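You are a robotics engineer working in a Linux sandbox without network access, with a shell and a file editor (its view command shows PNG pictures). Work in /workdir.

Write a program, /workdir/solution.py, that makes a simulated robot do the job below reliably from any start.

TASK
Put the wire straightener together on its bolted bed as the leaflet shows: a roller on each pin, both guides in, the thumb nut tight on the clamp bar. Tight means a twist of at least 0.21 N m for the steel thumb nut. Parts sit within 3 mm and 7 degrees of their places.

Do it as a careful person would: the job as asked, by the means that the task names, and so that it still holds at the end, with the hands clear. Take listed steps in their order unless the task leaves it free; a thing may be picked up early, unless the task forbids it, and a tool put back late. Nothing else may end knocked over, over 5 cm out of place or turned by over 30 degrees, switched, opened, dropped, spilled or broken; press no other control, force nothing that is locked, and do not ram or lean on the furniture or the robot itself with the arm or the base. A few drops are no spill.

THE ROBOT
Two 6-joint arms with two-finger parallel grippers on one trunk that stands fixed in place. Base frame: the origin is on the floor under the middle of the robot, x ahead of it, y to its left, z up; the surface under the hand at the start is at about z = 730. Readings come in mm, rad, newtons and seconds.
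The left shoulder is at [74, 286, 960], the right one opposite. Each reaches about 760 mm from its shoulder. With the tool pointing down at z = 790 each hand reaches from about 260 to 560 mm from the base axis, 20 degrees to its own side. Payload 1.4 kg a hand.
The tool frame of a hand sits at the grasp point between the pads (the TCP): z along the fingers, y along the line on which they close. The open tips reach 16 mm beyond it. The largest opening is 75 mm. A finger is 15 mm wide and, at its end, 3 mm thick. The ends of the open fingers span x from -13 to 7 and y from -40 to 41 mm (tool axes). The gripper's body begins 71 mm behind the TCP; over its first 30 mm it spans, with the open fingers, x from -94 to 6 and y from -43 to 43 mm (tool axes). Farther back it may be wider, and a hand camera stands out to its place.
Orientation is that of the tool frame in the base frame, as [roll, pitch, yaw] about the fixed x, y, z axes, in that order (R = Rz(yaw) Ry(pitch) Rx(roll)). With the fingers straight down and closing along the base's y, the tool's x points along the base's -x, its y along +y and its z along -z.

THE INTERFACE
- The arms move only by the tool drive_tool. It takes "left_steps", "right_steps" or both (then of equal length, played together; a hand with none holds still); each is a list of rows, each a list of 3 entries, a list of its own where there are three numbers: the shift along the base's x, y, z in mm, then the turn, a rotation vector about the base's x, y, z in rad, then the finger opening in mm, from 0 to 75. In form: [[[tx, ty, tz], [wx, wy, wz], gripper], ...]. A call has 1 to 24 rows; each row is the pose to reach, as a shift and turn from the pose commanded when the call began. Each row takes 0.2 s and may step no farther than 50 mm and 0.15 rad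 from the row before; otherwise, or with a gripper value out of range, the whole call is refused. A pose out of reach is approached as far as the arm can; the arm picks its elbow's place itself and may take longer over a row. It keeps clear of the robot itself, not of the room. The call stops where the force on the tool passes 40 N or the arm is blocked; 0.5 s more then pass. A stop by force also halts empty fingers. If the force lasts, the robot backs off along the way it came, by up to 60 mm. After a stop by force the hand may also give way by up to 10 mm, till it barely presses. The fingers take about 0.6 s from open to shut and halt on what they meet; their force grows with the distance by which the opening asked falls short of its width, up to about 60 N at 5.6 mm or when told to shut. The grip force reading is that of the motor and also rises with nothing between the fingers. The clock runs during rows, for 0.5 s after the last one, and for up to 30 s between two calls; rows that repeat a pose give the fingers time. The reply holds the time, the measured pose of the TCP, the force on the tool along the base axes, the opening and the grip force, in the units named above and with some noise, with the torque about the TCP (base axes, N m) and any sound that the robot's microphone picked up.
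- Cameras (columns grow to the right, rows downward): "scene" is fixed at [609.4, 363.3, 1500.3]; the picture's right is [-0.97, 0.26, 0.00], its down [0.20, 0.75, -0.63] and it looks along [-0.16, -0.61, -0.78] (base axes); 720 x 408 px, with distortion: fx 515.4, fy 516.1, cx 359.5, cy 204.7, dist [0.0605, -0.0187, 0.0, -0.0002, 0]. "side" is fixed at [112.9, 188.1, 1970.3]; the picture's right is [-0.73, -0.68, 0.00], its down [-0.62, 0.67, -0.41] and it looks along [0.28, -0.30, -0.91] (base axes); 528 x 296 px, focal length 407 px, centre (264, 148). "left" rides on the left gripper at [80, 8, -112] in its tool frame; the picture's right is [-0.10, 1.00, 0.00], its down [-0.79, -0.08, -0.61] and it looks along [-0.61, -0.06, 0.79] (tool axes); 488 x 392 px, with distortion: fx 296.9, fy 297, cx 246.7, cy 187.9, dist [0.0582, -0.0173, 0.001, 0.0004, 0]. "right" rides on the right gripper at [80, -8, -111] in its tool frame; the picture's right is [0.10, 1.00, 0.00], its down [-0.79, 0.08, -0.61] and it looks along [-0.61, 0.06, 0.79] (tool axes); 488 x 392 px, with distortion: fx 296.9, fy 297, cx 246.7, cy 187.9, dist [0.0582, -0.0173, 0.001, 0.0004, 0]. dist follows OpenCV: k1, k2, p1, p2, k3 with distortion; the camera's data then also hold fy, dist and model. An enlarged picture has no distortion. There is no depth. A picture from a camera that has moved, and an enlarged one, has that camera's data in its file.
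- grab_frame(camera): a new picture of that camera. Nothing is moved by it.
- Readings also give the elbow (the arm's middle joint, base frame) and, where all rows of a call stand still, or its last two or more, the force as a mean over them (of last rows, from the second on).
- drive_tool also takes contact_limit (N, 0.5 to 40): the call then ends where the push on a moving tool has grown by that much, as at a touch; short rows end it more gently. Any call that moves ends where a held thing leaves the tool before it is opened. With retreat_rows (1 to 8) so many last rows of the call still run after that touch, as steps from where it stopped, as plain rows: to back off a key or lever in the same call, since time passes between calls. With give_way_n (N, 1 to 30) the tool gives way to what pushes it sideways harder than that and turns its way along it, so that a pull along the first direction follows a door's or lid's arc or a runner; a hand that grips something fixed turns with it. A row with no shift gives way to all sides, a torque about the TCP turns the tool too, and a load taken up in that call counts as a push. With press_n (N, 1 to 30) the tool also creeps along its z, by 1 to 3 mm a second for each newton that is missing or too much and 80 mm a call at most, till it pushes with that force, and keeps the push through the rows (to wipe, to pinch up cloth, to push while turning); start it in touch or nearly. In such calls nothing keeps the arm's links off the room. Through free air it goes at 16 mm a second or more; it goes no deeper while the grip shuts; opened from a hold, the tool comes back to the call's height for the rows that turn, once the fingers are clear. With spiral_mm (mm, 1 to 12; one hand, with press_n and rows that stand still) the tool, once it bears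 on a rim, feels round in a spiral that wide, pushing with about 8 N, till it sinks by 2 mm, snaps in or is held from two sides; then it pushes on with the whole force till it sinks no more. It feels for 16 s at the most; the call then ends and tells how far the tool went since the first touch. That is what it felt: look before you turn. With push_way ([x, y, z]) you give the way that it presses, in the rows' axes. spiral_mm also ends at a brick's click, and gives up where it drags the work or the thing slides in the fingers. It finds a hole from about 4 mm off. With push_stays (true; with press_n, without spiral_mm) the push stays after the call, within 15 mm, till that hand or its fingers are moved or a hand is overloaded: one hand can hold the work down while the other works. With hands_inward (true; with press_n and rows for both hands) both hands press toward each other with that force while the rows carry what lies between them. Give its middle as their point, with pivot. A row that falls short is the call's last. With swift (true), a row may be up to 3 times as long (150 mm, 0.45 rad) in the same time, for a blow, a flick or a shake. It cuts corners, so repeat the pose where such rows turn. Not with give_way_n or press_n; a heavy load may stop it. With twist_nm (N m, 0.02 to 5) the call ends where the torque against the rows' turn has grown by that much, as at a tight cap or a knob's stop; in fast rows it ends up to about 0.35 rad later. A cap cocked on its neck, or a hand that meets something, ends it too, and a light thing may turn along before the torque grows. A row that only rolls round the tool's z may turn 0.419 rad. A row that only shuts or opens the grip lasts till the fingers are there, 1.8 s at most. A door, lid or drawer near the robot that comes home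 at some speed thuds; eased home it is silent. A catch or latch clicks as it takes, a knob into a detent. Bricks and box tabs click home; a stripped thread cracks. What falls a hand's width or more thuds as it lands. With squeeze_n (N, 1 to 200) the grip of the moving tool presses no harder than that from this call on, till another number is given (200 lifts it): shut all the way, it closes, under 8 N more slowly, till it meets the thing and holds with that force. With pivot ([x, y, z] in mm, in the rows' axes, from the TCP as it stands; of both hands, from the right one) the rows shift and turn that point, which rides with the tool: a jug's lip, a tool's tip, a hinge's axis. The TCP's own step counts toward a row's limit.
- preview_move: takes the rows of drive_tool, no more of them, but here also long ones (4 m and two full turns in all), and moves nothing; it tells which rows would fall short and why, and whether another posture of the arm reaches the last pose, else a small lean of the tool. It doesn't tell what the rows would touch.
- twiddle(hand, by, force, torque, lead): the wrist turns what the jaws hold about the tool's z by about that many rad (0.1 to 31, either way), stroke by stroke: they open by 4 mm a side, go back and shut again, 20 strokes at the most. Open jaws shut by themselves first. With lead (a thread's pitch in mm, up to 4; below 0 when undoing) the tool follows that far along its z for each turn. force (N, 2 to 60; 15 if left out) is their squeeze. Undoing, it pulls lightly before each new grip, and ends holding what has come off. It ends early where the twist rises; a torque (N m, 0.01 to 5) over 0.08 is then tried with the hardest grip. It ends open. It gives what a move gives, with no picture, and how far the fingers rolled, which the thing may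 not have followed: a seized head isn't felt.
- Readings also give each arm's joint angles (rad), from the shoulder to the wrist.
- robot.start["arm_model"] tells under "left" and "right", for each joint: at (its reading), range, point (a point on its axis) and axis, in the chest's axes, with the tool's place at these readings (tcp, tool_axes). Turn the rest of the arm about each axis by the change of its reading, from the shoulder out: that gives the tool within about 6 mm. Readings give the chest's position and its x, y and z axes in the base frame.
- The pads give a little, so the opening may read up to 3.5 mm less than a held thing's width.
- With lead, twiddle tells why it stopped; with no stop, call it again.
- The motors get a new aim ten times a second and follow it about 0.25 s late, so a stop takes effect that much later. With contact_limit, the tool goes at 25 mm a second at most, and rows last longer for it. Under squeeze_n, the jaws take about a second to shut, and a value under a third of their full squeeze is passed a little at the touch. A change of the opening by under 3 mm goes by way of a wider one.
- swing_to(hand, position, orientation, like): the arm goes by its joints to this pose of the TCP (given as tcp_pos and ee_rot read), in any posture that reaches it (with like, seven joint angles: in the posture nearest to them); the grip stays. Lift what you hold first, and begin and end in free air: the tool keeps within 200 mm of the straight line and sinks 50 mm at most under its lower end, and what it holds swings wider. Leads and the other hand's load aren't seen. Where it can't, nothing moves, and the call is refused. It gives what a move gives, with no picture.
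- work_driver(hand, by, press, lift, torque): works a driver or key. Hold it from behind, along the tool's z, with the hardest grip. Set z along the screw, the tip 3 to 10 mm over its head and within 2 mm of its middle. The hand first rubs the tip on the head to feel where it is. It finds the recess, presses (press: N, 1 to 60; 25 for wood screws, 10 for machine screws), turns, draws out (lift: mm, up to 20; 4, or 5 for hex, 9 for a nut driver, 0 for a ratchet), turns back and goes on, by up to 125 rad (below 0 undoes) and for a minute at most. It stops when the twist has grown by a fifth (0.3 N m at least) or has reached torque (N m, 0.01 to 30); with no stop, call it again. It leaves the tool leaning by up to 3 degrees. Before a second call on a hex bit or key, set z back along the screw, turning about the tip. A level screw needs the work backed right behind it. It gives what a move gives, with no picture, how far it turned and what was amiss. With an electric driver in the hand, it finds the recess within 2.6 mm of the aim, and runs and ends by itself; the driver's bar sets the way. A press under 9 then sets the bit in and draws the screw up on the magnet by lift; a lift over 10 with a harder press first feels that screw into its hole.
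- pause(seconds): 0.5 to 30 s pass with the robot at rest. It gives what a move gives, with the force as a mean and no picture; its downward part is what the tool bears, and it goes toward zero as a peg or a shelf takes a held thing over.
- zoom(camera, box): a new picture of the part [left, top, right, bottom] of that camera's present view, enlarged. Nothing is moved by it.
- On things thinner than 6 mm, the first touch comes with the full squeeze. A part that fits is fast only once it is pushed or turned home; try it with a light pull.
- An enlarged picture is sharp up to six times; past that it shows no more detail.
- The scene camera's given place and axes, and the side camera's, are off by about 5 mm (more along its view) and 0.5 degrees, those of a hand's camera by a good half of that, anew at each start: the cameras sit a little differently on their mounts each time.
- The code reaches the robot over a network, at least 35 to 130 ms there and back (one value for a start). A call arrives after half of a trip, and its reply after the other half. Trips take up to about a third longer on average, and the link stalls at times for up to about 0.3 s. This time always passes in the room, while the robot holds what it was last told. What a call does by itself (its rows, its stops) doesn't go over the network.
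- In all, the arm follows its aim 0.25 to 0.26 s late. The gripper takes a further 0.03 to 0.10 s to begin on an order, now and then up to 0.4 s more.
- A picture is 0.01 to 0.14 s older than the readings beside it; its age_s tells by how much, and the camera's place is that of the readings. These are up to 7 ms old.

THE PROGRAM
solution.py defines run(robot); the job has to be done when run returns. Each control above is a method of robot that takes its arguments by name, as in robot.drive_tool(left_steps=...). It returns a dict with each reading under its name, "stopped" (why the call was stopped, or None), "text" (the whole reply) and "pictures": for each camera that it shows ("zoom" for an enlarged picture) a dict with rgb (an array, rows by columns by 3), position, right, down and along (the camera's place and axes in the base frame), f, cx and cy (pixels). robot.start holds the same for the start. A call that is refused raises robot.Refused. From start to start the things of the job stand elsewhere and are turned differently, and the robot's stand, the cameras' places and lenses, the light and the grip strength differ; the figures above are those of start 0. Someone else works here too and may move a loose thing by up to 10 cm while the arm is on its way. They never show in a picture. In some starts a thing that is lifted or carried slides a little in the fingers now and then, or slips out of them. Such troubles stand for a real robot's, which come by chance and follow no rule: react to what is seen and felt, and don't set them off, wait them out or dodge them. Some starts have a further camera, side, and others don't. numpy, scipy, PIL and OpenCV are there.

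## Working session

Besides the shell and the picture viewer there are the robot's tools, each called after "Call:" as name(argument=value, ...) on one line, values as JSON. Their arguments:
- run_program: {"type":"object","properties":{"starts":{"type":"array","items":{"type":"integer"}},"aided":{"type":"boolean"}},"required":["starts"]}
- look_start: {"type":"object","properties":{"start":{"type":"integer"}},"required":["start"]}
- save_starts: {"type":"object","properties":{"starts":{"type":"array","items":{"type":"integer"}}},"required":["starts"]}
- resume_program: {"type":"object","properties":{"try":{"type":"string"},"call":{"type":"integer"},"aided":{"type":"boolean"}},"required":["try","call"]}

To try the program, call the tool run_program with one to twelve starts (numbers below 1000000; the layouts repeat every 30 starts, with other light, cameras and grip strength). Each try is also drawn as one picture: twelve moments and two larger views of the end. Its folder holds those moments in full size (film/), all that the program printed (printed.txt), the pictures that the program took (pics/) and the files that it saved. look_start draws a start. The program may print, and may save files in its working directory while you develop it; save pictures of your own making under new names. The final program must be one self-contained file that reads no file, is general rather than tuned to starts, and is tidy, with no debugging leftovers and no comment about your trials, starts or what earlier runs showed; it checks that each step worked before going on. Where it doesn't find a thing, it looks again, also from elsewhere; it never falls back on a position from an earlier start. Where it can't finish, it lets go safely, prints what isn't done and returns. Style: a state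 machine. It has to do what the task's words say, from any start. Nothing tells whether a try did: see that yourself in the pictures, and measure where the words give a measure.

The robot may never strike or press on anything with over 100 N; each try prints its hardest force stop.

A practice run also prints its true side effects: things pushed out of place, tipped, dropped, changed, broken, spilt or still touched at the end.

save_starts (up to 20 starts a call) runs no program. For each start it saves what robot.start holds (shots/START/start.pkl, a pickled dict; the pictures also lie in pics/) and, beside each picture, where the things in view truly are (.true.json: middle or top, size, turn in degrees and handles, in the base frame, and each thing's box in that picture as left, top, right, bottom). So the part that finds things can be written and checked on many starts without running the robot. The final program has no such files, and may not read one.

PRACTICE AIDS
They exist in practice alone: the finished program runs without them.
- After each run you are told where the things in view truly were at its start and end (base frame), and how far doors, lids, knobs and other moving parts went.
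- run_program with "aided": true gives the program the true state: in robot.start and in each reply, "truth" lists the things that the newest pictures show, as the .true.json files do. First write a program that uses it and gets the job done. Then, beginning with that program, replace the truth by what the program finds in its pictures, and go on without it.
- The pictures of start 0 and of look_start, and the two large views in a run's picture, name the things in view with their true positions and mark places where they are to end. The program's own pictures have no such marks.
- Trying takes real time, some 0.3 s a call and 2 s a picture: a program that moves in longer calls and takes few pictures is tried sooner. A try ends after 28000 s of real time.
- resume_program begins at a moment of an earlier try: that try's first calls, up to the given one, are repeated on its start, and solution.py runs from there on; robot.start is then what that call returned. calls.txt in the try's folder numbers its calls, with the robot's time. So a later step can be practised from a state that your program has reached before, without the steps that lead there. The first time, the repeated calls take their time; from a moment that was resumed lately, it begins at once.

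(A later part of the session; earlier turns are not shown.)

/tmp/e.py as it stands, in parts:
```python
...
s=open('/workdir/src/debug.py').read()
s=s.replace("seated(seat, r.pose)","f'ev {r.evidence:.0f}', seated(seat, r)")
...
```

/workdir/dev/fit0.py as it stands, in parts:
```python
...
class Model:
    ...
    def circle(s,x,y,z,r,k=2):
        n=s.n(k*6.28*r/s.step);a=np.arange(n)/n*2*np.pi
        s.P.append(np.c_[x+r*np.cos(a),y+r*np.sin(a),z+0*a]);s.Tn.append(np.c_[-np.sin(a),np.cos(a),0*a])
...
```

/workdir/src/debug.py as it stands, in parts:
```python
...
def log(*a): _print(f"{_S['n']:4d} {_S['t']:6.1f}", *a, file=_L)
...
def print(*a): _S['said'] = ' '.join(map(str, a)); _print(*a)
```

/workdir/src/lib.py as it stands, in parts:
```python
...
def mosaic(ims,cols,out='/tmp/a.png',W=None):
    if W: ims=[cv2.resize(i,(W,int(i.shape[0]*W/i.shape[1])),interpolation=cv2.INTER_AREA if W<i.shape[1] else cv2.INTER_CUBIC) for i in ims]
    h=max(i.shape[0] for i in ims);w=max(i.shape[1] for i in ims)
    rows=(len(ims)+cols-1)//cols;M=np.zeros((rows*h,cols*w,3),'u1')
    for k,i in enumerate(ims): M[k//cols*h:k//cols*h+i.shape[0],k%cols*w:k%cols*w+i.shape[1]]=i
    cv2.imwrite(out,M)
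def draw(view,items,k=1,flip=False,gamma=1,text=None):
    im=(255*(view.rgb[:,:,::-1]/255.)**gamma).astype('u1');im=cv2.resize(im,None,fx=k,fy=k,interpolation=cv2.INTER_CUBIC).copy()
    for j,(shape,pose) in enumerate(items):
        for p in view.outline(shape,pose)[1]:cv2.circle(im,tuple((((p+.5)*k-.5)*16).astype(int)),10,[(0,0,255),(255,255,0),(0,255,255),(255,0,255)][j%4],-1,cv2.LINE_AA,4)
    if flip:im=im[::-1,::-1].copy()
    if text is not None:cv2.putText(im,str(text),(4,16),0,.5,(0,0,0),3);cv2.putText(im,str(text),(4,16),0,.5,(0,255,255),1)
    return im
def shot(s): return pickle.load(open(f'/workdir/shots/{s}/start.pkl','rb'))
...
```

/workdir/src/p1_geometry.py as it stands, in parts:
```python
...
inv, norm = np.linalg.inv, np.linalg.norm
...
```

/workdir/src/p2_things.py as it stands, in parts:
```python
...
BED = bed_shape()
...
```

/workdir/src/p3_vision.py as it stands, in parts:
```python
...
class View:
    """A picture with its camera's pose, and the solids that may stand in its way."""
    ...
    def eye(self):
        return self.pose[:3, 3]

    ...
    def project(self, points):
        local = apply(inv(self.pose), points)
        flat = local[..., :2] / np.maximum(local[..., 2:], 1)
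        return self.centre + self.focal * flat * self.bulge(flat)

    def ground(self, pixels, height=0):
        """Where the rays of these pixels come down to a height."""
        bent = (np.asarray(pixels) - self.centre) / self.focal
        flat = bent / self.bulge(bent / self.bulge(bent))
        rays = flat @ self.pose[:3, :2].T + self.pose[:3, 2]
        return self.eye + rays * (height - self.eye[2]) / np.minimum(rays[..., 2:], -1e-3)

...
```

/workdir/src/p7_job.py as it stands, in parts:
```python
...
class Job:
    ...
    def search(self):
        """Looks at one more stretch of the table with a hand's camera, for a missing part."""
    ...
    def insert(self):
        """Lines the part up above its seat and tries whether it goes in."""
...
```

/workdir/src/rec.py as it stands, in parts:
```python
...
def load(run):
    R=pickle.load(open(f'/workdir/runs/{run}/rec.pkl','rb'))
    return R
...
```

```bash
cd /workdir && cat > dev/depths.py <<'E'
import re,glob,sys,numpy as np
np.set_printoptions(precision=1,suppress=True)
A=lambda s:np.array([float(x) for x in s.replace('|','').split()])
def collect(pat,kind):
  out=[]
  for f in sorted(glob.glob(f'/workdir/runs/{pat}/log.txt')):
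    cur=[];yaw=0
    for l in open(f):
        m=re.search(r'PLAN .* place \(.* yaw (-?\d+) lean (.*?)\)',l)
        if m:yaw=np.radians(float(m[1])+180);tilt=float(m[2]);cur=[];hold=[]
        m=re.search(r'HOLD (\w+) .*change \[(.*?)\]',l)
        if m:hold.append(A(m[2]))
        m=re.search(r'DEPTH (\w+) try (\d+) aim \[(.*?)\] seen (\S+) \[(.*?)\] kin (\S+) truth \[(.*?)\]',l)
        if m and m[1]==kind:cur.append((int(m[2]),A(m[3]),float(m[4]),A(m[5]),float(m[6]),A(m[7]),np.sum(hold,0)))
        m=re.search(r'SEAT (\w+) .* True truth \[(.*?)\]',l)
        if m and cur:
            t=A(m[2]);R=np.array([[np.cos(yaw),np.sin(yaw)],[-np.sin(yaw),np.cos(yaw)]])
            for n,aim,seen,land,kin,tr,h in cur:
                depth={'pin':47,'roller':59,'guide':44,'nut':59.5,'bar':58,'block':34}[kind]-tr[2]
                out.append((f.split('/')[-2],n,tilt,R@aim,seen,depth,R@land,R@(tr-t)[:2],h))
            cur=[]
  return out
if __name__=='__main__':
  O=collect(sys.argv[1],sys.argv[2])
  for r in O:
    if r[5]<2.5:print(r[0][1:].replace('start',''),r[1],int(r[2]),'aim',r[3],'seen',r[4],'true',r[5],'land',r[6],'true',r[7],'err',r[6]-r[7],'h',r[8][[0,2]])
  I=[r for r in O if r[5]>=2.5];print(len(I),'in, first try',sum(r[1]==0 for r in I))
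  e=np.array([[r[4]-r[5],*(r[6]-r[7]),r[8][0],r[8][2]] for r in I]);print(e.mean(0),e.std(0));np.set_printoptions(precision=2);print(np.corrcoef(e.T))
E
python3 dev/depths.py '02[0247]*' pin
```

```text
20_0 0 25 aim [0. 0.] seen 0.1 true 0.0 land [-0.4  0. ] true [-1.7  1. ] err [ 1.3 -1. ] h [ 1.  -1.1]
20_0 1 25 aim [ 0.8 -0.1] seen 0.3 true 0.0 land [ 0.6 -1.7] true [-0.5 -0.9] err [ 1.1 -0.9] h [ 1.1 -0.9]
20_0 0 19 aim [0. 0.] seen -0.3 true 0.0 land [-1.1 -0.9] true [-0.5 -0.9] err [-0.6 -0.1] h [ 0.7 -0.8]
20_0 0 14 aim [0. 0.] seen 0.2 true 0.0 land [-1.3 -1.4] true [-1.9 -1.2] err [ 0.6 -0.2] h [-0.4 -0.6]
20_0 1 14 aim [0.8 0.9] seen -0.3 true 0.0 land [2.8 0.8] true [3.6 0.2] err [-0.8  0.6] h [ 0.5 -1.8]
20_0 2 14 aim [-0.5  0.7] seen -1.0 true 0.0 land [-2.  0.] true [-1.4 -0.3] err [-0.6  0.4] h [ 0.6 -2.2]
20_12 0 19 aim [0. 0.] seen 1.0 true 0.0 land [-1.  -0.8] true [-2.8 -0.3] err [ 1.8 -0.5] h [ 1.3 -1.6]
20_12 0 14 aim [0. 0.] seen 0.9 true 0.0 land [-0.7 -1.2] true [-2. -1.] err [ 1.3 -0.3] h [ 0.2 -0.3]
20_12 1 14 aim [0.5 0.8] seen 0.8 true 0.0 land [-0.1  1.2] true [-1.6  1.2] err [ 1.5 -0. ] h [ 0.5 -0.6]
20_12 0 36 aim [0. 0.] seen 4.1 true 0.0 land [ 1.6 -1.4] true [-7.5 -2. ] err [9.1 0.7] h [-2.8  3.3]
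20_2 0 20 aim [0. 0.] seen 0.2 true 0.0 land [-1.7 -0.1] true [-2.2  0.5] err [ 0.5 -0.7] h [ 0.3 -0.8]
20_2 0 15 aim [0. 0.] seen -0.7 true 0.0 land [ 0.5 -1.7] true [-0.1 -2.2] err [0.7 0.5] h [ 1.6 -2.6]
20_2 1 15 aim [-0.4  1.1] seen -1.3 true 0.0 land [-1.   1.5] true [-0.4  1.4] err [-0.6  0.1] h [ 1.8 -3.1]
20_2 0 15 aim [0. 0.] seen -0.2 true 0.0 land [-1.5 -0.8] true [-1.9 -1.2] err [0.4 0.5] h [ 0.6 -1.6]
20_4 0 9 aim [0. 0.] seen 0.7 true 0.0 land [-1.6 -0.6] true [-2.7 -0.7] err [1.1 0.2] h [-0.5  1.7]
20_4 0 15 aim [0. 0.] seen 0.3 true 0.0 land [-1.3 -0.9] true [-1.  -1.7] err [-0.3  0.9] h [0.6 0.5]
20_4 1 15 aim [0.8 0.6] seen -1.1 true 0.0 land [ 1.  -0.3] true [ 2.2 -0.1] err [-1.3 -0.2] h [ 1.6 -1.2]
22_1 0 10 aim [0. 0.] seen 1.3 true 0.0 land [-0.1 -0.4] true [-2.2  0.3] err [ 2.2 -0.7] h [ 0.7 -0.3]
27_3 0 9 aim [0. 0.] seen 1.5 true 0.0 land [-7.9 -4.7] true [-9.1 -4.5] err [ 1.3 -0.2] h [0.4 0.6]
27_3 1 9 aim [1.1 0.9] seen 1.7 true 0.0 land [-6.6 -5.1] true [-8.2 -4.6] err [ 1.6 -0.5] h [0.2 0.8]
27_3 3 9 aim [1.1 0.9] seen -7.9 true -9.0 land [ 0.8 -1.5] true [-1.1 -1.9] err [1.9 0.4] h [ 0.8 -0.2]
27_3 4 9 aim [0.7 2. ] seen -9.5 true -9.0 land [1.9 2.8] true [1.1 1.9] err [0.8 0.9] h [ 1.4 -1.3]
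27_3 5 9 aim [-0.2  1. ] seen 0.1 true 0.0 land [-6.9 -6.6] true [-7.3 -6.6] err [0.4 0.1] h [ 1.4 -1.2]
27_3 6 9 aim [0.8 2. ] seen -8.3 true -9.0 land [2.9 4. ] true [1.2 3.9] err [1.7 0. ] h [0.7 0. ]
27_3 7 9 aim [-0.2  1. ] seen 0.6 true 0.0 land [-8.  -1.4] true [-9.1 -1.5] err [1.1 0.1] h [ 1.  -0.6]
27_3 8 9 aim [0.8 2. ] seen 0.8 true 0.0 land [1.7 1.8] true [0.1 2. ] err [ 1.6 -0.2] h [ 0.9 -0.4]
27_9 0 10 aim [0. 0.] seen 0.8 true 0.0 land [-0.3 -0.1] true [-2.   0.1] err [ 1.7 -0.3] h [-0.2 -0.3]
27_9 1 10 aim [0.7 0.2] seen 0.7 true 0.0 land [-0.3  0.1] true [-2.   0.1] err [ 1.6 -0. ] h [ 0.  -0.5]
27_9 0 9 aim [0. 0.] seen 1.9 true 0.0 land [-1.  -0.4] true [-2.9 -0.9] err [1.9 0.5] h [-1.1  1.1]
27_9 1 9 aim [0.9 0.3] seen 2.2 true 0.0 land [ 0.7 -0.3] true [-1.9 -0.5] err [2.7 0.2] h [-1.1  1.3]
27_9 2 9 aim [0.3 1.3] seen 2.2 true 0.0 land [0.8 1.6] true [-1.2  0.7] err [2.  0.9] h [-1.2  1.4]
27_9 3 9 aim [-0.5  0.5] seen 2.0 true 0.0 land [ 0.2 -0.1] true [-1.9 -0.5] err [2.1 0.4] h [-1.1  1.2]
27_9 4 9 aim [-1.4  1.1] seen 2.0 true 0.0 land [-1.5  1.3] true [-3.4  1.1] err [1.9 0.2] h [-1.1  1.2]
27_9 5 9 aim [-0.1 -1.3] seen 1.9 true 0.0 land [-0.2 -2. ] true [-2.4 -2.8] err [2.2 0.8] h [-1.   1.1]
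27_9 0 9 aim [0. 0.] seen 2.5 true 0.0 land [-0.9 -0.8] true [-2.9 -0.8] err [2.  0.1] h [-0.1 -0.1]
27_9 1 9 aim [0.8 0.5] seen 2.0 true 0.0 land [-0.3  0.6] true [-2.2  0.4] err [1.8 0.2] h [ 0.3 -0.8]
27_9 0 14 aim [0. 0.] seen 1.2 true 0.0 land [-0.1  1.2] true [-1.5  1.6] err [ 1.4 -0.4] h [ 0.6 -0.9]
27_9 1 14 aim [ 0.1 -1. ] seen 0.7 true 0.0 land [-0.2 -2. ] true [-0.5 -2.3] err [0.3 0.3] h [ 1.1 -1.7]
27_9 0 15 aim [0. 0.] seen 1.0 true 0.0 land [-1.1 -0.6] true [-1.9 -1.3] err [0.8 0.7] h [ 0.3 -1.4]
54 in, first try 36
[-0.5  0.5 -0.3  0.7 -0.9] [3.4 1.2 1.6 0.6 1.1]
[[ 1.    0.42  0.92 -0.15  0.02]
 [ 0.42  1.    0.16 -0.49  0.38]
 [ 0.92  0.16  1.   -0.01 -0.07]
 [-0.15 -0.49 -0.01  1.   -0.67]
 [ 0.02  0.38 -0.07 -0.67  1.  ]]
```

```bash
cd /workdir && for k in guide nut bar; do echo $k; python3 dev/depths.py '02[0247]*' $k | cut -c1-130; done; python3 dev/depths.py '02[27]*' roller | cut -c1-130
```

```text
guide
20_4 0 19 aim [0. 0.] seen 0.1 true 0.0 land [-2.2  2.8] true [-3.  3.] err [ 0.8 -0.2] h [0.2 0. ]
27_6 0 20 aim [0. 0.] seen 0.5 true 0.0 land [-1.7  0.1] true [-2. -0.] err [0.3 0.1] h [ 1.  -1.7]
12 in, first try 10
[ 0.2  0.2  0.1  0.1 -0.6] [0.6 1.  0.4 0.9 1.5]
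[[ 1.    0.73 -0.51 -0.45  0.52]
 [ 0.73  1.   -0.14 -0.73  0.76]
 [-0.51 -0.14  1.    0.06 -0.25]
 [-0.45 -0.73  0.06  1.   -0.88]
 [ 0.52  0.76 -0.25 -0.88  1.  ]]
nut
22_7 0 39 aim [0. 0.] seen 0.0 true -0.5 land [2.  1.6] true [2.3 2. ] err [-0.3 -0.4] h [-0.1  0.2]
27_6 0 34 aim [0. 0.] seen -0.4 true -0.5 land [ 4.1 -0.4] true [ 4.5 -0.3] err [-0.4 -0.1] h [ 0.6 -0.4]
27_9 0 10 aim [0. 0.] seen -0.4 true 0.5 land [-2.3  1.3] true [-2.2  0.8] err [-0.1  0.5] h [0.6 0. ]
11 in, first try 8
[ 0.1 -0.2 -0.2  0.   0.1] [0.3 0.3 0.2 0.7 0.6]
[[ 1.    0.41  0.28 -0.17  0.29]
 [ 0.41  1.    0.04  0.02  0.08]
 [ 0.28  0.04  1.   -0.04  0.87]
 [-0.17  0.02 -0.04  1.    0.31]
 [ 0.29  0.08  0.87  0.31  1.  ]]
bar
20_12 0 40 aim [0. 0.] seen -0.1 true 0.0 land [ 1.  -1.7] true [ 0. -1.] err [ 1.  -0.7] h [ 0.  -0.4]
20_2 0 40 aim [0. 0.] seen 0.1 true 0.0 land [-0.2  2.4] true [-2.  2.] err [1.8 0.4] h [ 0.  -0.4]
22_7 0 40 aim [0. 0.] seen 0.5 true 1.0 land [0.5 0.7] true [0. 0.] err [0.5 0.7] h [ 0.5 -0.2]
22_7 1 40 aim [-0.5 -0.8] seen -0.4 true 0.0 land [ 3.1 -0.5] true [ 3. -1.] err [0.1 0.5] h [ 0.6 -0.4]
25 in, first try 19
[-0.2  0.4  0.3 -0.2 -0.5] [0.3 0.7 0.7 0.8 0.5]
[[ 1.    0.17  0.15 -0.18 -0.1 ]
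 [ 0.17  1.   -0.13 -0.31 -0.12]
 [ 0.15 -0.13  1.   -0.36 -0.38]
 [-0.18 -0.31 -0.36  1.    0.42]
 [-0.1  -0.12 -0.38  0.42  1.  ]]
22_1 0 15 aim [0. 0.] seen -0.0 true 0.0 land [1.7 0.4] true [ 2.2 -0.1] err [-0.5  0.5] h [ 0.7 -0.1]
27_6 0 25 aim [0. 0.] seen 0.1 true 0.0 land [-0.1 -1. ] true [-0.4 -1.4] err [0.2 0.4] h [0.2 0. ]
27_9 0 45 aim [0. 0.] seen -0.4 true 0.0 land [5.6 0.2] true [5.8 0.4] err [-0.1 -0.2] h [-0.1 -0.5]
24 in, first try 21
[-0.2  0.1  0.1  0.2 -0.1] [0.4 0.8 0.6 0.5 0.6]
[[ 1.    0.42 -0.35 -0.1   0.34]
 [ 0.42  1.   -0.04 -0.04  0.01]
 [-0.35 -0.04  1.    0.19 -0.04]
 [-0.1  -0.04  0.19  1.    0.47]
 [ 0.34  0.01 -0.04  0.47  1.  ]]
```

```bash
cd /workdir && cat > dev/leaf.py <<'E'
import sys;sys.path.insert(0,'/workdir/src')
from lib import *
B=pickle.load(open('/workdir/dev/beds.pkl','rb'))
ims=[]
for s in map(int,sys.argv[1].split(',')):
    v=View(shot(s)['pictures']['scene']);v.pose=inv(B[s])@v.pose
    im=draw(v,[(BED,np.eye(4))],1,text=s)
    for x in (150,200,250,300,350):
        p=v.project(np.array([(x,y,0) for y in range(-400,401,100)],float)).astype(int)
        cv2.polylines(im,[p],False,(255,0,0),1)
        for q in p:cv2.circle(im,tuple(q),2,(0,0,255),-1)
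    ims.append(im);print(s,v.eye)
mosaic(ims,2)
E
python3 dev/leaf.py 0,3,6,9,13,14; python3 -c "
import json;print([(t['name'],t['centre'],t.get('size')) for t in json.load(open('shots/3/pics/000_scene.true.json'))['things'] if 'pin' not in t['name'] and 'roller' not in t['name']])"
```

```text
0 [ 87.48 379.05 773.33]
3 [235.2  561.51 626.45]
6 [-20.72 600.5  767.31]
9 [233.74 397.21 786.33]
13 [319.21 399.25 707.4 ]
14 [-431.43  460.64  940.54]
[('slide block', [490.0, 196.0, 738.0], [90.0, 44.0, 16.0]), ('wire guide', [600.0, -278.0, 748.0], [10.0, 16.0, 36.0]), ('wire guide', [326.0, 8.0, 748.0], [10.0, 16.0, 36.0]), ('clamp bar', [235.0, -166.0, 736.0], [22.0, 50.0, 12.0]), ('steel thumb nut', [267.0, -74.0, 737.0], [30.0, 30.0, 15.0])]
```

View /tmp/a.png

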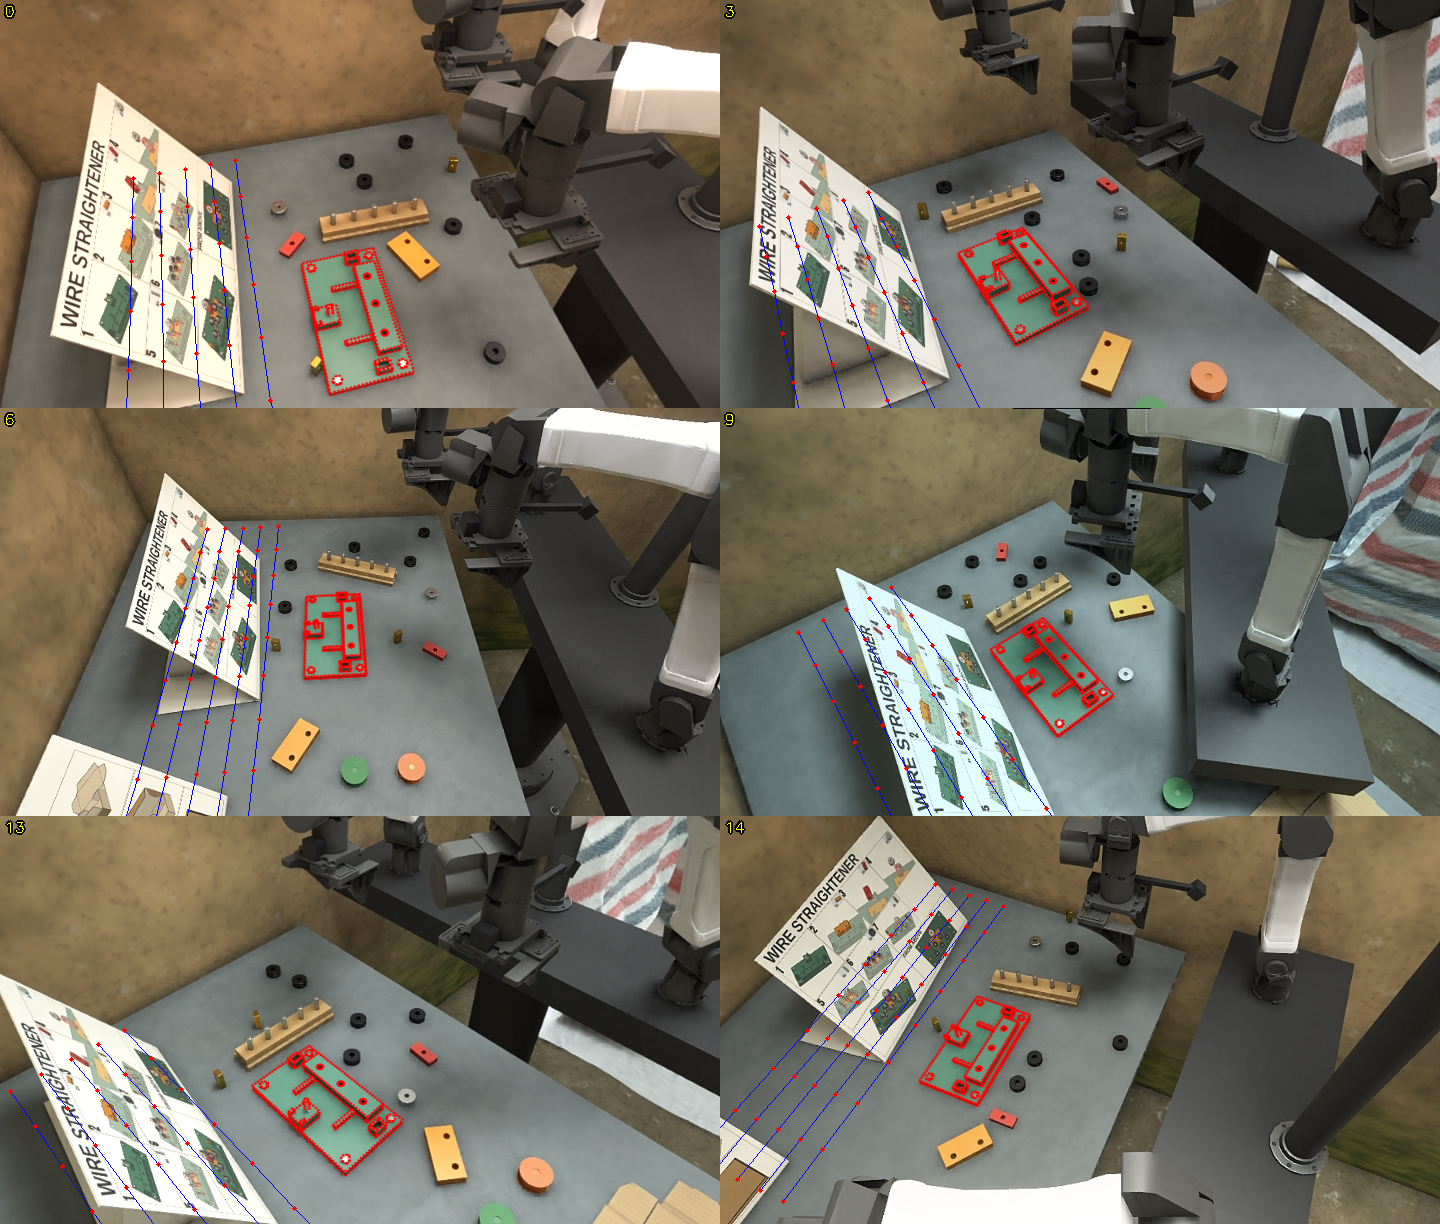

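```bash
cd /workdir && cat > /tmp/l.py <<'E'
import sys;sys.path.insert(0,'/workdir/src')
from lib import *
B=pickle.load(open('/workdir/dev/beds.pkl','rb'))
P={0:[(243,392),(51,335),(99,84),(232,182)],3:[(948-720,380),(750-720,286),(762-720,107),(892-720,183)],6:[(259,700-408),(125,631-408),(165,474-408),(259,543-408)],14:[(886-720,1060-816),(754-720,959-816),None,(966-720,918-816)]}
V={}
for s in P:
    v=View(shot(s)['pictures']['scene']);v.pose=inv(B[s])@v.pose;V[s]=v
    print(s,v.ground(np.array(P[s][0],float)),v.ground(np.array(P[s][3],float)))
def f(p):
    w,dx,h=p[:3];out=[]
    for i,s in enumerate(P):
        x,y=p[3+2*i:5+2*i];C=[(x,y,0),(x+dx,y,h),(x+dx,y-w,h),(x,y-w,0)]
        for c,q in zip(C,P[s]):
            if q:out+=list(V[s].project(np.array(c))-q)
    return out
r=least_squares(f,[400,100,250]+[180,130]*4,loss='soft_l1');print(r.x,np.round(r.fun))
E
python3 /tmp/l.py
```

```text
0 [187.61  77.58   0.  ] [ 162.56 -342.25    0.  ]
3 [170.59 114.8    0.  ] [  98.07 -410.09    0.  ]
6 [154.05 158.24   0.  ] [ 199.04 -331.83    0.  ]
14 [157.13  97.32   0.  ] [ 216.22 -324.47    0.  ]
[429.18 150.41 263.16 185.98  75.7  165.43 101.74 155.67 170.32 170.04 103.56] [  1.  -2.   1.   5. -17.   0. -12.  -2.   0.  -9.   5.   0. -40.   5. -22.  31.  -1.   5.  -1.  -5.  18.  -3.  14.  17.  -7.   0.   0.  -9.  17.   5.]
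```

```bash
cd /workdir && sed -n 186,200p runs/027_start6/log.txt | cut -c1-190; echo ...; sed -n 246,305p runs/027_start6/log.txt | cut -c1-190
```

```text
 155  254.2 TIGHTEN cpu 30
 156  259.6   travel r (34.2 -8.0 85.6 yaw -99 lean 50.0) miss [3.9 -0.6 4.5 | 0.0 -0.8 -0.2] F [-6.2 -2.   0.3] gap 40.9
 157  261.1   glide r (37.0 -6.7 82.4 yaw -99 lean 50.0) miss [-1.2 -0.0 1.3 | 0.0 -0.1 0.0] F [-5.  -1.5  0.9] gap 40.9
 158  261.1   camera pic 159 wide False sup 0.66 shown 0.31 [1.1 -0.8 1.4 | 0.1 0.0 -0.0] sd [0.4 0.3 0.3 | 0.1 0.1 0.1]
 159  262.9   glide r (37.0 -6.8 66.3 yaw -99 lean 50.4) miss [-2.9 -0.9 -5.9 | -0.2 0.6 0.1] F [ 4.4  0.5 -1. ] gap 40.9
 160  264.2   glide r (37.0 -6.8 66.3 yaw -99 lean 50.4) miss [-0.8 -0.1 -0.6 | -0.1 0.1 0.3] F [-3.1 -0.2  0.2] gap 40.9
 161  264.2   camera pic 162 wide False sup 0.70 shown 0.39 [-0.7 0.4 -1.5 | -0.0 0.1 -0.2] sd [0.3 0.2 0.2 | 0.1 0.1 0.1]
 162  264.2   fit NUT pic 163 sup 0.72 shown 1.00 [-0.3 -0.0 -0.7 | -0.1 0.2 -0.0] sd [0.0 0.3 0.0 | 0.1 0.1 1.0]
 163  265.9   fingers 0 -> 28.1 53.0 N, hand moved [0.2 -0.4 0.7 | -0.1 -0.2 -0.1]
 164  271.1   NUT 55..-50 z 52.7 Mz 0.10 [-0.4 0.5 -1.5 | -0.0 0.5 1.1] gap 28.1 truth [25.8  0.1 52. ] yaw 80 tilt 0
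 165  272.4   fingers 41 -> 41.1 0.1 N, hand moved [0.1 2.6 2.0 | 0.5 -0.4 -1.0]
 167  278.6   fingers 0 -> 28.9 52.9 N, hand moved [-2.3 0.2 0.0 | 0.2 0.5 0.3]
 168  283.9   NUT 55..-50 z 52.3 Mz 0.07 [1.0 -1.5 1.8 | -0.7 -0.0 0.4] gap 28.9 truth [25.8  0.1 52. ] yaw -22 tilt 0
 169  286.0   fingers 41 -> 40.8 0.0 N, hand moved [0.4 0.1 1.5 | -0.0 -0.1 0.1]
 171  292.3   fingers 0 -> 28.3 52.9 N, hand moved [-0.5 0.0 -0.1 | 0.2 0.2 0.3]
...
 229  461.8   fingers 41 -> 40.7 0.1 N, hand moved [-0.7 -0.2 -0.8 | 0.2 0.2 -0.5]
 231  467.1   camera pic 232 wide False sup 0.70 shown 0.39 [0.0 -0.2 0.2 | 0.1 -0.0 -0.1] sd [0.3 0.2 0.2 | 0.1 0.1 0.1]
 232  467.1   fit NUT pic 233 sup 0.71 shown 1.00 [-0.1 -0.9 0.3 | -0.1 0.1 0.0] sd [0.0 0.3 0.0 | 0.1 0.1 1.0]
 233  468.8   fingers 0 -> 28.0 52.9 N, hand moved [0.2 -0.5 0.6 | -0.1 -0.2 -0.1]
 234  474.0   NUT 55..-50 z 47.6 Mz 0.10 [-0.5 -0.8 -0.8 | -0.2 0.8 0.8] gap 28.0 truth [25.8  0.1 47. ] yaw -5 tilt 0
 235  476.1   fingers 41 -> 41.0 0.0 N, hand moved [0.4 0.0 1.2 | -0.0 -0.1 0.0]
 237  482.4   fingers 0 -> 28.7 53.0 N, hand moved [1.2 -0.0 -0.2 | -0.2 -0.3 0.5]
 238  487.7   NUT 55..-50 z 47.2 Mz 0.14 [-1.6 1.2 -2.2 | -0.1 1.1 1.4] gap 28.3 truth [25.8  0.1 47. ] yaw -103 tilt 0
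 239  488.7   fingers 41 -> 41.6 0.0 N, hand moved [2.1 1.9 2.9 | 0.1 -0.9 -0.6]
 241  494.9   fingers 0 -> 28.7 52.6 N, hand moved [-1.4 0.5 0.1 | 0.4 0.1 0.1]
 242  500.2   NUT 55..-50 z 46.9 Mz 0.09 [2.5 -0.2 4.3 | -0.3 -0.1 1.7] gap 28.8 truth [25.8  0.1 46. ] yaw 155 tilt 0
 243  501.4   fingers 41 -> 41.0 0.1 N, hand moved [0.4 1.4 1.1 | 1.1 -0.8 -1.4]
 245  506.5   camera pic 246 wide False sup 0.69 shown 0.35 [0.0 0.5 -0.2 | -0.1 0.1 0.2] sd [0.4 0.2 0.3 | 0.1 0.1 0.1]
 246  506.5   fit NUT pic 247 sup 0.76 shown 0.99 [-0.2 -1.0 -0.0 | -0.3 0.2 0.0] sd [0.0 0.2 0.0 | 0.1 0.1 1.0]
 247  508.1   fingers 0 -> 0.0 32.4 N, hand moved [-0.5 -0.2 0.2 | -0.0 0.0 0.0]
 247  508.1   SETBACK Setback in TIGHTEN: the fingers missed the thumb nut truth [25.8  0.1 46. ] yaw 158 tilt 0
 247  508.1   PLAN thumb nut right cost 0.0 width 30 pick (31.9 -3.0 59.6 yaw -154 lean 50.0) place (31.9 -3.0 58.6 yaw -154 lean 50.0) seat
 247  508.1 RECOVER cpu 31
 248  509.3   fingers 6.0 -> 5.8 0.0 N, hand moved [0.1 -0.1 -0.2 | -0.1 0.0 -0.1]
 249  510.4   glide r (44.1 -7.0 80.1 yaw -97 lean 50.4) miss [1.5 0.6 2.3 | 0.1 -0.0 -0.0] F [-5.2 -1.2  0. ] gap 5.8
 250  511.6   glide r (41.6 -8.2 85.6 yaw -97 lean 50.4) miss [-2.1 -0.6 -4.3 | -0.3 0.4 0.2] F [ 6.4  1.8 -0.5] gap 5.8
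 250  511.6 SURVEY cpu 31
 251  516.9   travel r (-324.3 -277.3 265.0 yaw 180 lean 0.0) miss [-2.6 0.6 -4.7 | 0.3 -0.3 0.2] F [1.1 0.8 1.8] gap 74.9
 252  520.7   travel l (-319.8 322.7 265.0 yaw 180 lean 0.0) miss [0.2 -0.7 -0.0 | -0.4 -0.2 0.2] F [-0.7  2.   0.3] gap 74.9
 260  520.7   leads missing
 260  520.7   things rac -65,-202,13 0.75; ree -130,314,9 0.74; ree -29,313,10 0.70; pin 7,-229,33 0.71; pin -65,-202,33 0.70; pin -136,-176,33 0.69; pin -29,-215,33 0.69; pin -100,-189,33 0
 260  520.7 CHOOSE cpu 32
 260  520.7 TIGHTEN cpu 32
 261  526.2   travel l (-418.5 496.7 265.0 yaw -120 lean 0.0) miss [-2.4 2.1 -0.5 | 0.4 0.8 0.1] F [-1.2 -1.9 -1.4] gap 74.9
 262  531.5   travel r (34.2 -7.0 86.2 yaw -104 lean 45.0) miss [0.5 -0.3 1.1 | -0.4 -0.2 -0.4] F [-6.3 -1.   0.5] gap 41.0
 263  532.9   glide r (36.6 -5.8 76.2 yaw -104 lean 45.0) miss [3.8 -0.5 2.6 | 0.3 -0.8 0.1] F [-6.5 -1.5  0.5] gap 41.0
 264  532.9   camera pic 265 wide False sup 0.69 shown 0.30 [0.4 0.2 0.6 | 0.1 0.1 -0.1] sd [0.4 0.3 0.3 | 0.1 0.1 0.1]
 265  534.9   glide r (36.6 -6.0 60.1 yaw -104 lean 45.8) miss [-2.3 -1.0 -2.6 | -0.2 0.2 0.1] F [-4.  -0.8  0.4] gap 41.0
 266  536.1   glide r (36.6 -6.0 60.1 yaw -104 lean 45.8) miss [-0.5 0.5 -0.4 | 0.2 0.2 0.0] F [-4.4 -1.   0.3] gap 41.0
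 267  536.1   camera pic 268 wide False sup 0.69 shown 0.37 [0.6 -0.2 0.2 | -0.0 -0.1 -0.1] sd [0.3 0.2 0.2 | 0.1 0.1 0.1]
 268  536.1   fit NUT pic 269 sup 0.74 shown 1.00 [0.2 -1.0 0.1 | -0.3 0.1 0.0] sd [0.1 0.2 0.1 | 0.1 0.1 1.0]
 269  537.7   fingers 0 -> 28.2 53.0 N, hand moved [0.4 -0.6 0.2 | -0.2 -0.1 -0.1]
 270  542.6   NUT 50..-45 z 46.6 Mz 0.09 [-0.2 0.7 -0.3 | 0.0 -0.1 1.0] gap 28.2 truth [25.8  0.1 46. ] yaw 64 tilt 0
 271  543.8   fingers 41 -> 41.4 0.1 N, hand moved [-0.6 0.9 0.4 | 0.3 0.3 -0.5]
 273  549.8   fingers 0 -> 28.1 53.2 N, hand moved [0.2 -0.9 -1.2 | 0.2 -0.1 0.2]
 274  551.9   NUT 50..26 z 46.3 Mz 0.06 [0.6 0.6 -0.6 | 0.3 -0.5 0.8] gap 28.1 truth [25.8  0.1 46. ] yaw 41 tilt 0
 275  554.0   NUT 26..3 z 46.2 Mz 0.05 [1.0 0.5 -0.6 | 0.1 -0.7 0.4] gap 28.1 truth [25.8  0.1 46. ] yaw 16 tilt 0
 276  556.1   NUT 3..-21 z 46.2 Mz 0.09 [0.2 0.6 -0.9 | -0.1 -0.2 1.1] gap 28.1 truth [25.8  0.1 46. ] yaw -7 tilt 0
 277  558.1   NUT -21..-45 z 46.1 Mz 0.08 [-0.2 0.7 -0.6 | -0.1 0.2 1.1] gap 28.1 truth [25.8  0.1 46. ] yaw -31 tilt 0
 278  559.4   fingers 41 -> 41.2 0.0 N, hand moved [-2.2 1.2 -1.0 | 0.3 0.1 -0.8]
 280  565.5   fingers 0 -> 28.2 52.7 N, hand moved [-0.3 0.2 -0.6 | 0.0 0.0 0.3]
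 281  567.5   NUT 50..26 z 46.0 Mz 0.10 [0.0 0.4 -0.4 | 0.1 -0.6 0.2] gap 28.2 truth [25.8  0.1 46. ] yaw -54 tilt 0
 282  569.5   NUT 26..3 z 45.9 Mz 0.07 [-0.1 0.4 -0.2 | -0.1 -0.6 0.3] gap 28.2 truth [25.8  0.1 46. ] yaw -77 tilt 0
 283  571.6   NUT 3..-21 z 45.8 Mz 0.10 [-0.7 0.7 -0.7 | -0.4 -0.4 0.7] gap 28.2 truth [25.8  0.1 46. ] yaw -100 tilt 0
 284  573.6   NUT -21..-45 z 45.7 Mz 0.17 [-0.7 0.7 -0.5 | -0.4 0.3 1.8] gap 28.2 truth [25.8  0.1 45. ] yaw -123 tilt 0
 285  575.1   fingers 41 -> 41.2 0.1 N, hand moved [-1.2 1.6 -0.2 | 0.8 -0.0 -1.1]
 287  579.8   camera pic 288 wide False sup 0.68 shown 0.39 [-0.7 0.3 0.2 | -0.0 0.1 0.0] sd [0.3 0.2 0.2 | 0.1 0.1 0.1]
 288  579.8   fit NUT pic 289 sup 0.71 shown 1.00 [-0.3 -0.9 -0.2 | -0.2 0.1 0.0] sd [0.1 0.2 0.1 | 0.1 0.1 1.0]
 289  581.4   fingers 0 -> 28.3 53.4 N, hand moved [-0.0 -0.2 0.5 | -0.0 -0.1 -0.0]
 290  583.4   NUT 50..26 z 45.6 Mz 0.43 [0.2 1.4 1.4 | 0.1 -1.1 2.2] gap 28.4 truth [25.8  0.1 45. ] yaw -143 tilt 0
 291  585.4   NUT 26..3 z 45.5 Mz 0.87 [1.5 2.2 1.9 | -0.9 -1.6 3.6] gap 28.2 truth [25.8  0.1 45. ] yaw -158 tilt 0
 292  586.7   fingers 41 -> 41.4 0.1 N, hand moved [-1.2 0.2 -1.0 | 1.7 1.1 -3.0]
 293  588.0   glide r (32.8 -0.5 73.9 yaw -151 lean 45.8) miss [-0.3 0.7 -1.5 | 0.1 -0.1 0.2] F [ 2.1  0.4 -1.4] gap 41.4
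 294  589.4   glide r (32.8 -0.5 86.2 yaw -151 lean 45.8) miss [-0.9 0.3 -0.1 | 0.0 0.1 0.2] F [ 2.   0.2 -0.9] gap 41.4
 294  589.4   PLAN thumb nut right cost 0.0 width 30 pick (32.6 -2.6 59.2 yaw -154 lean 45.0) place (32.6 -2.6 59.2 yaw -154 lean 45.0) seat
```

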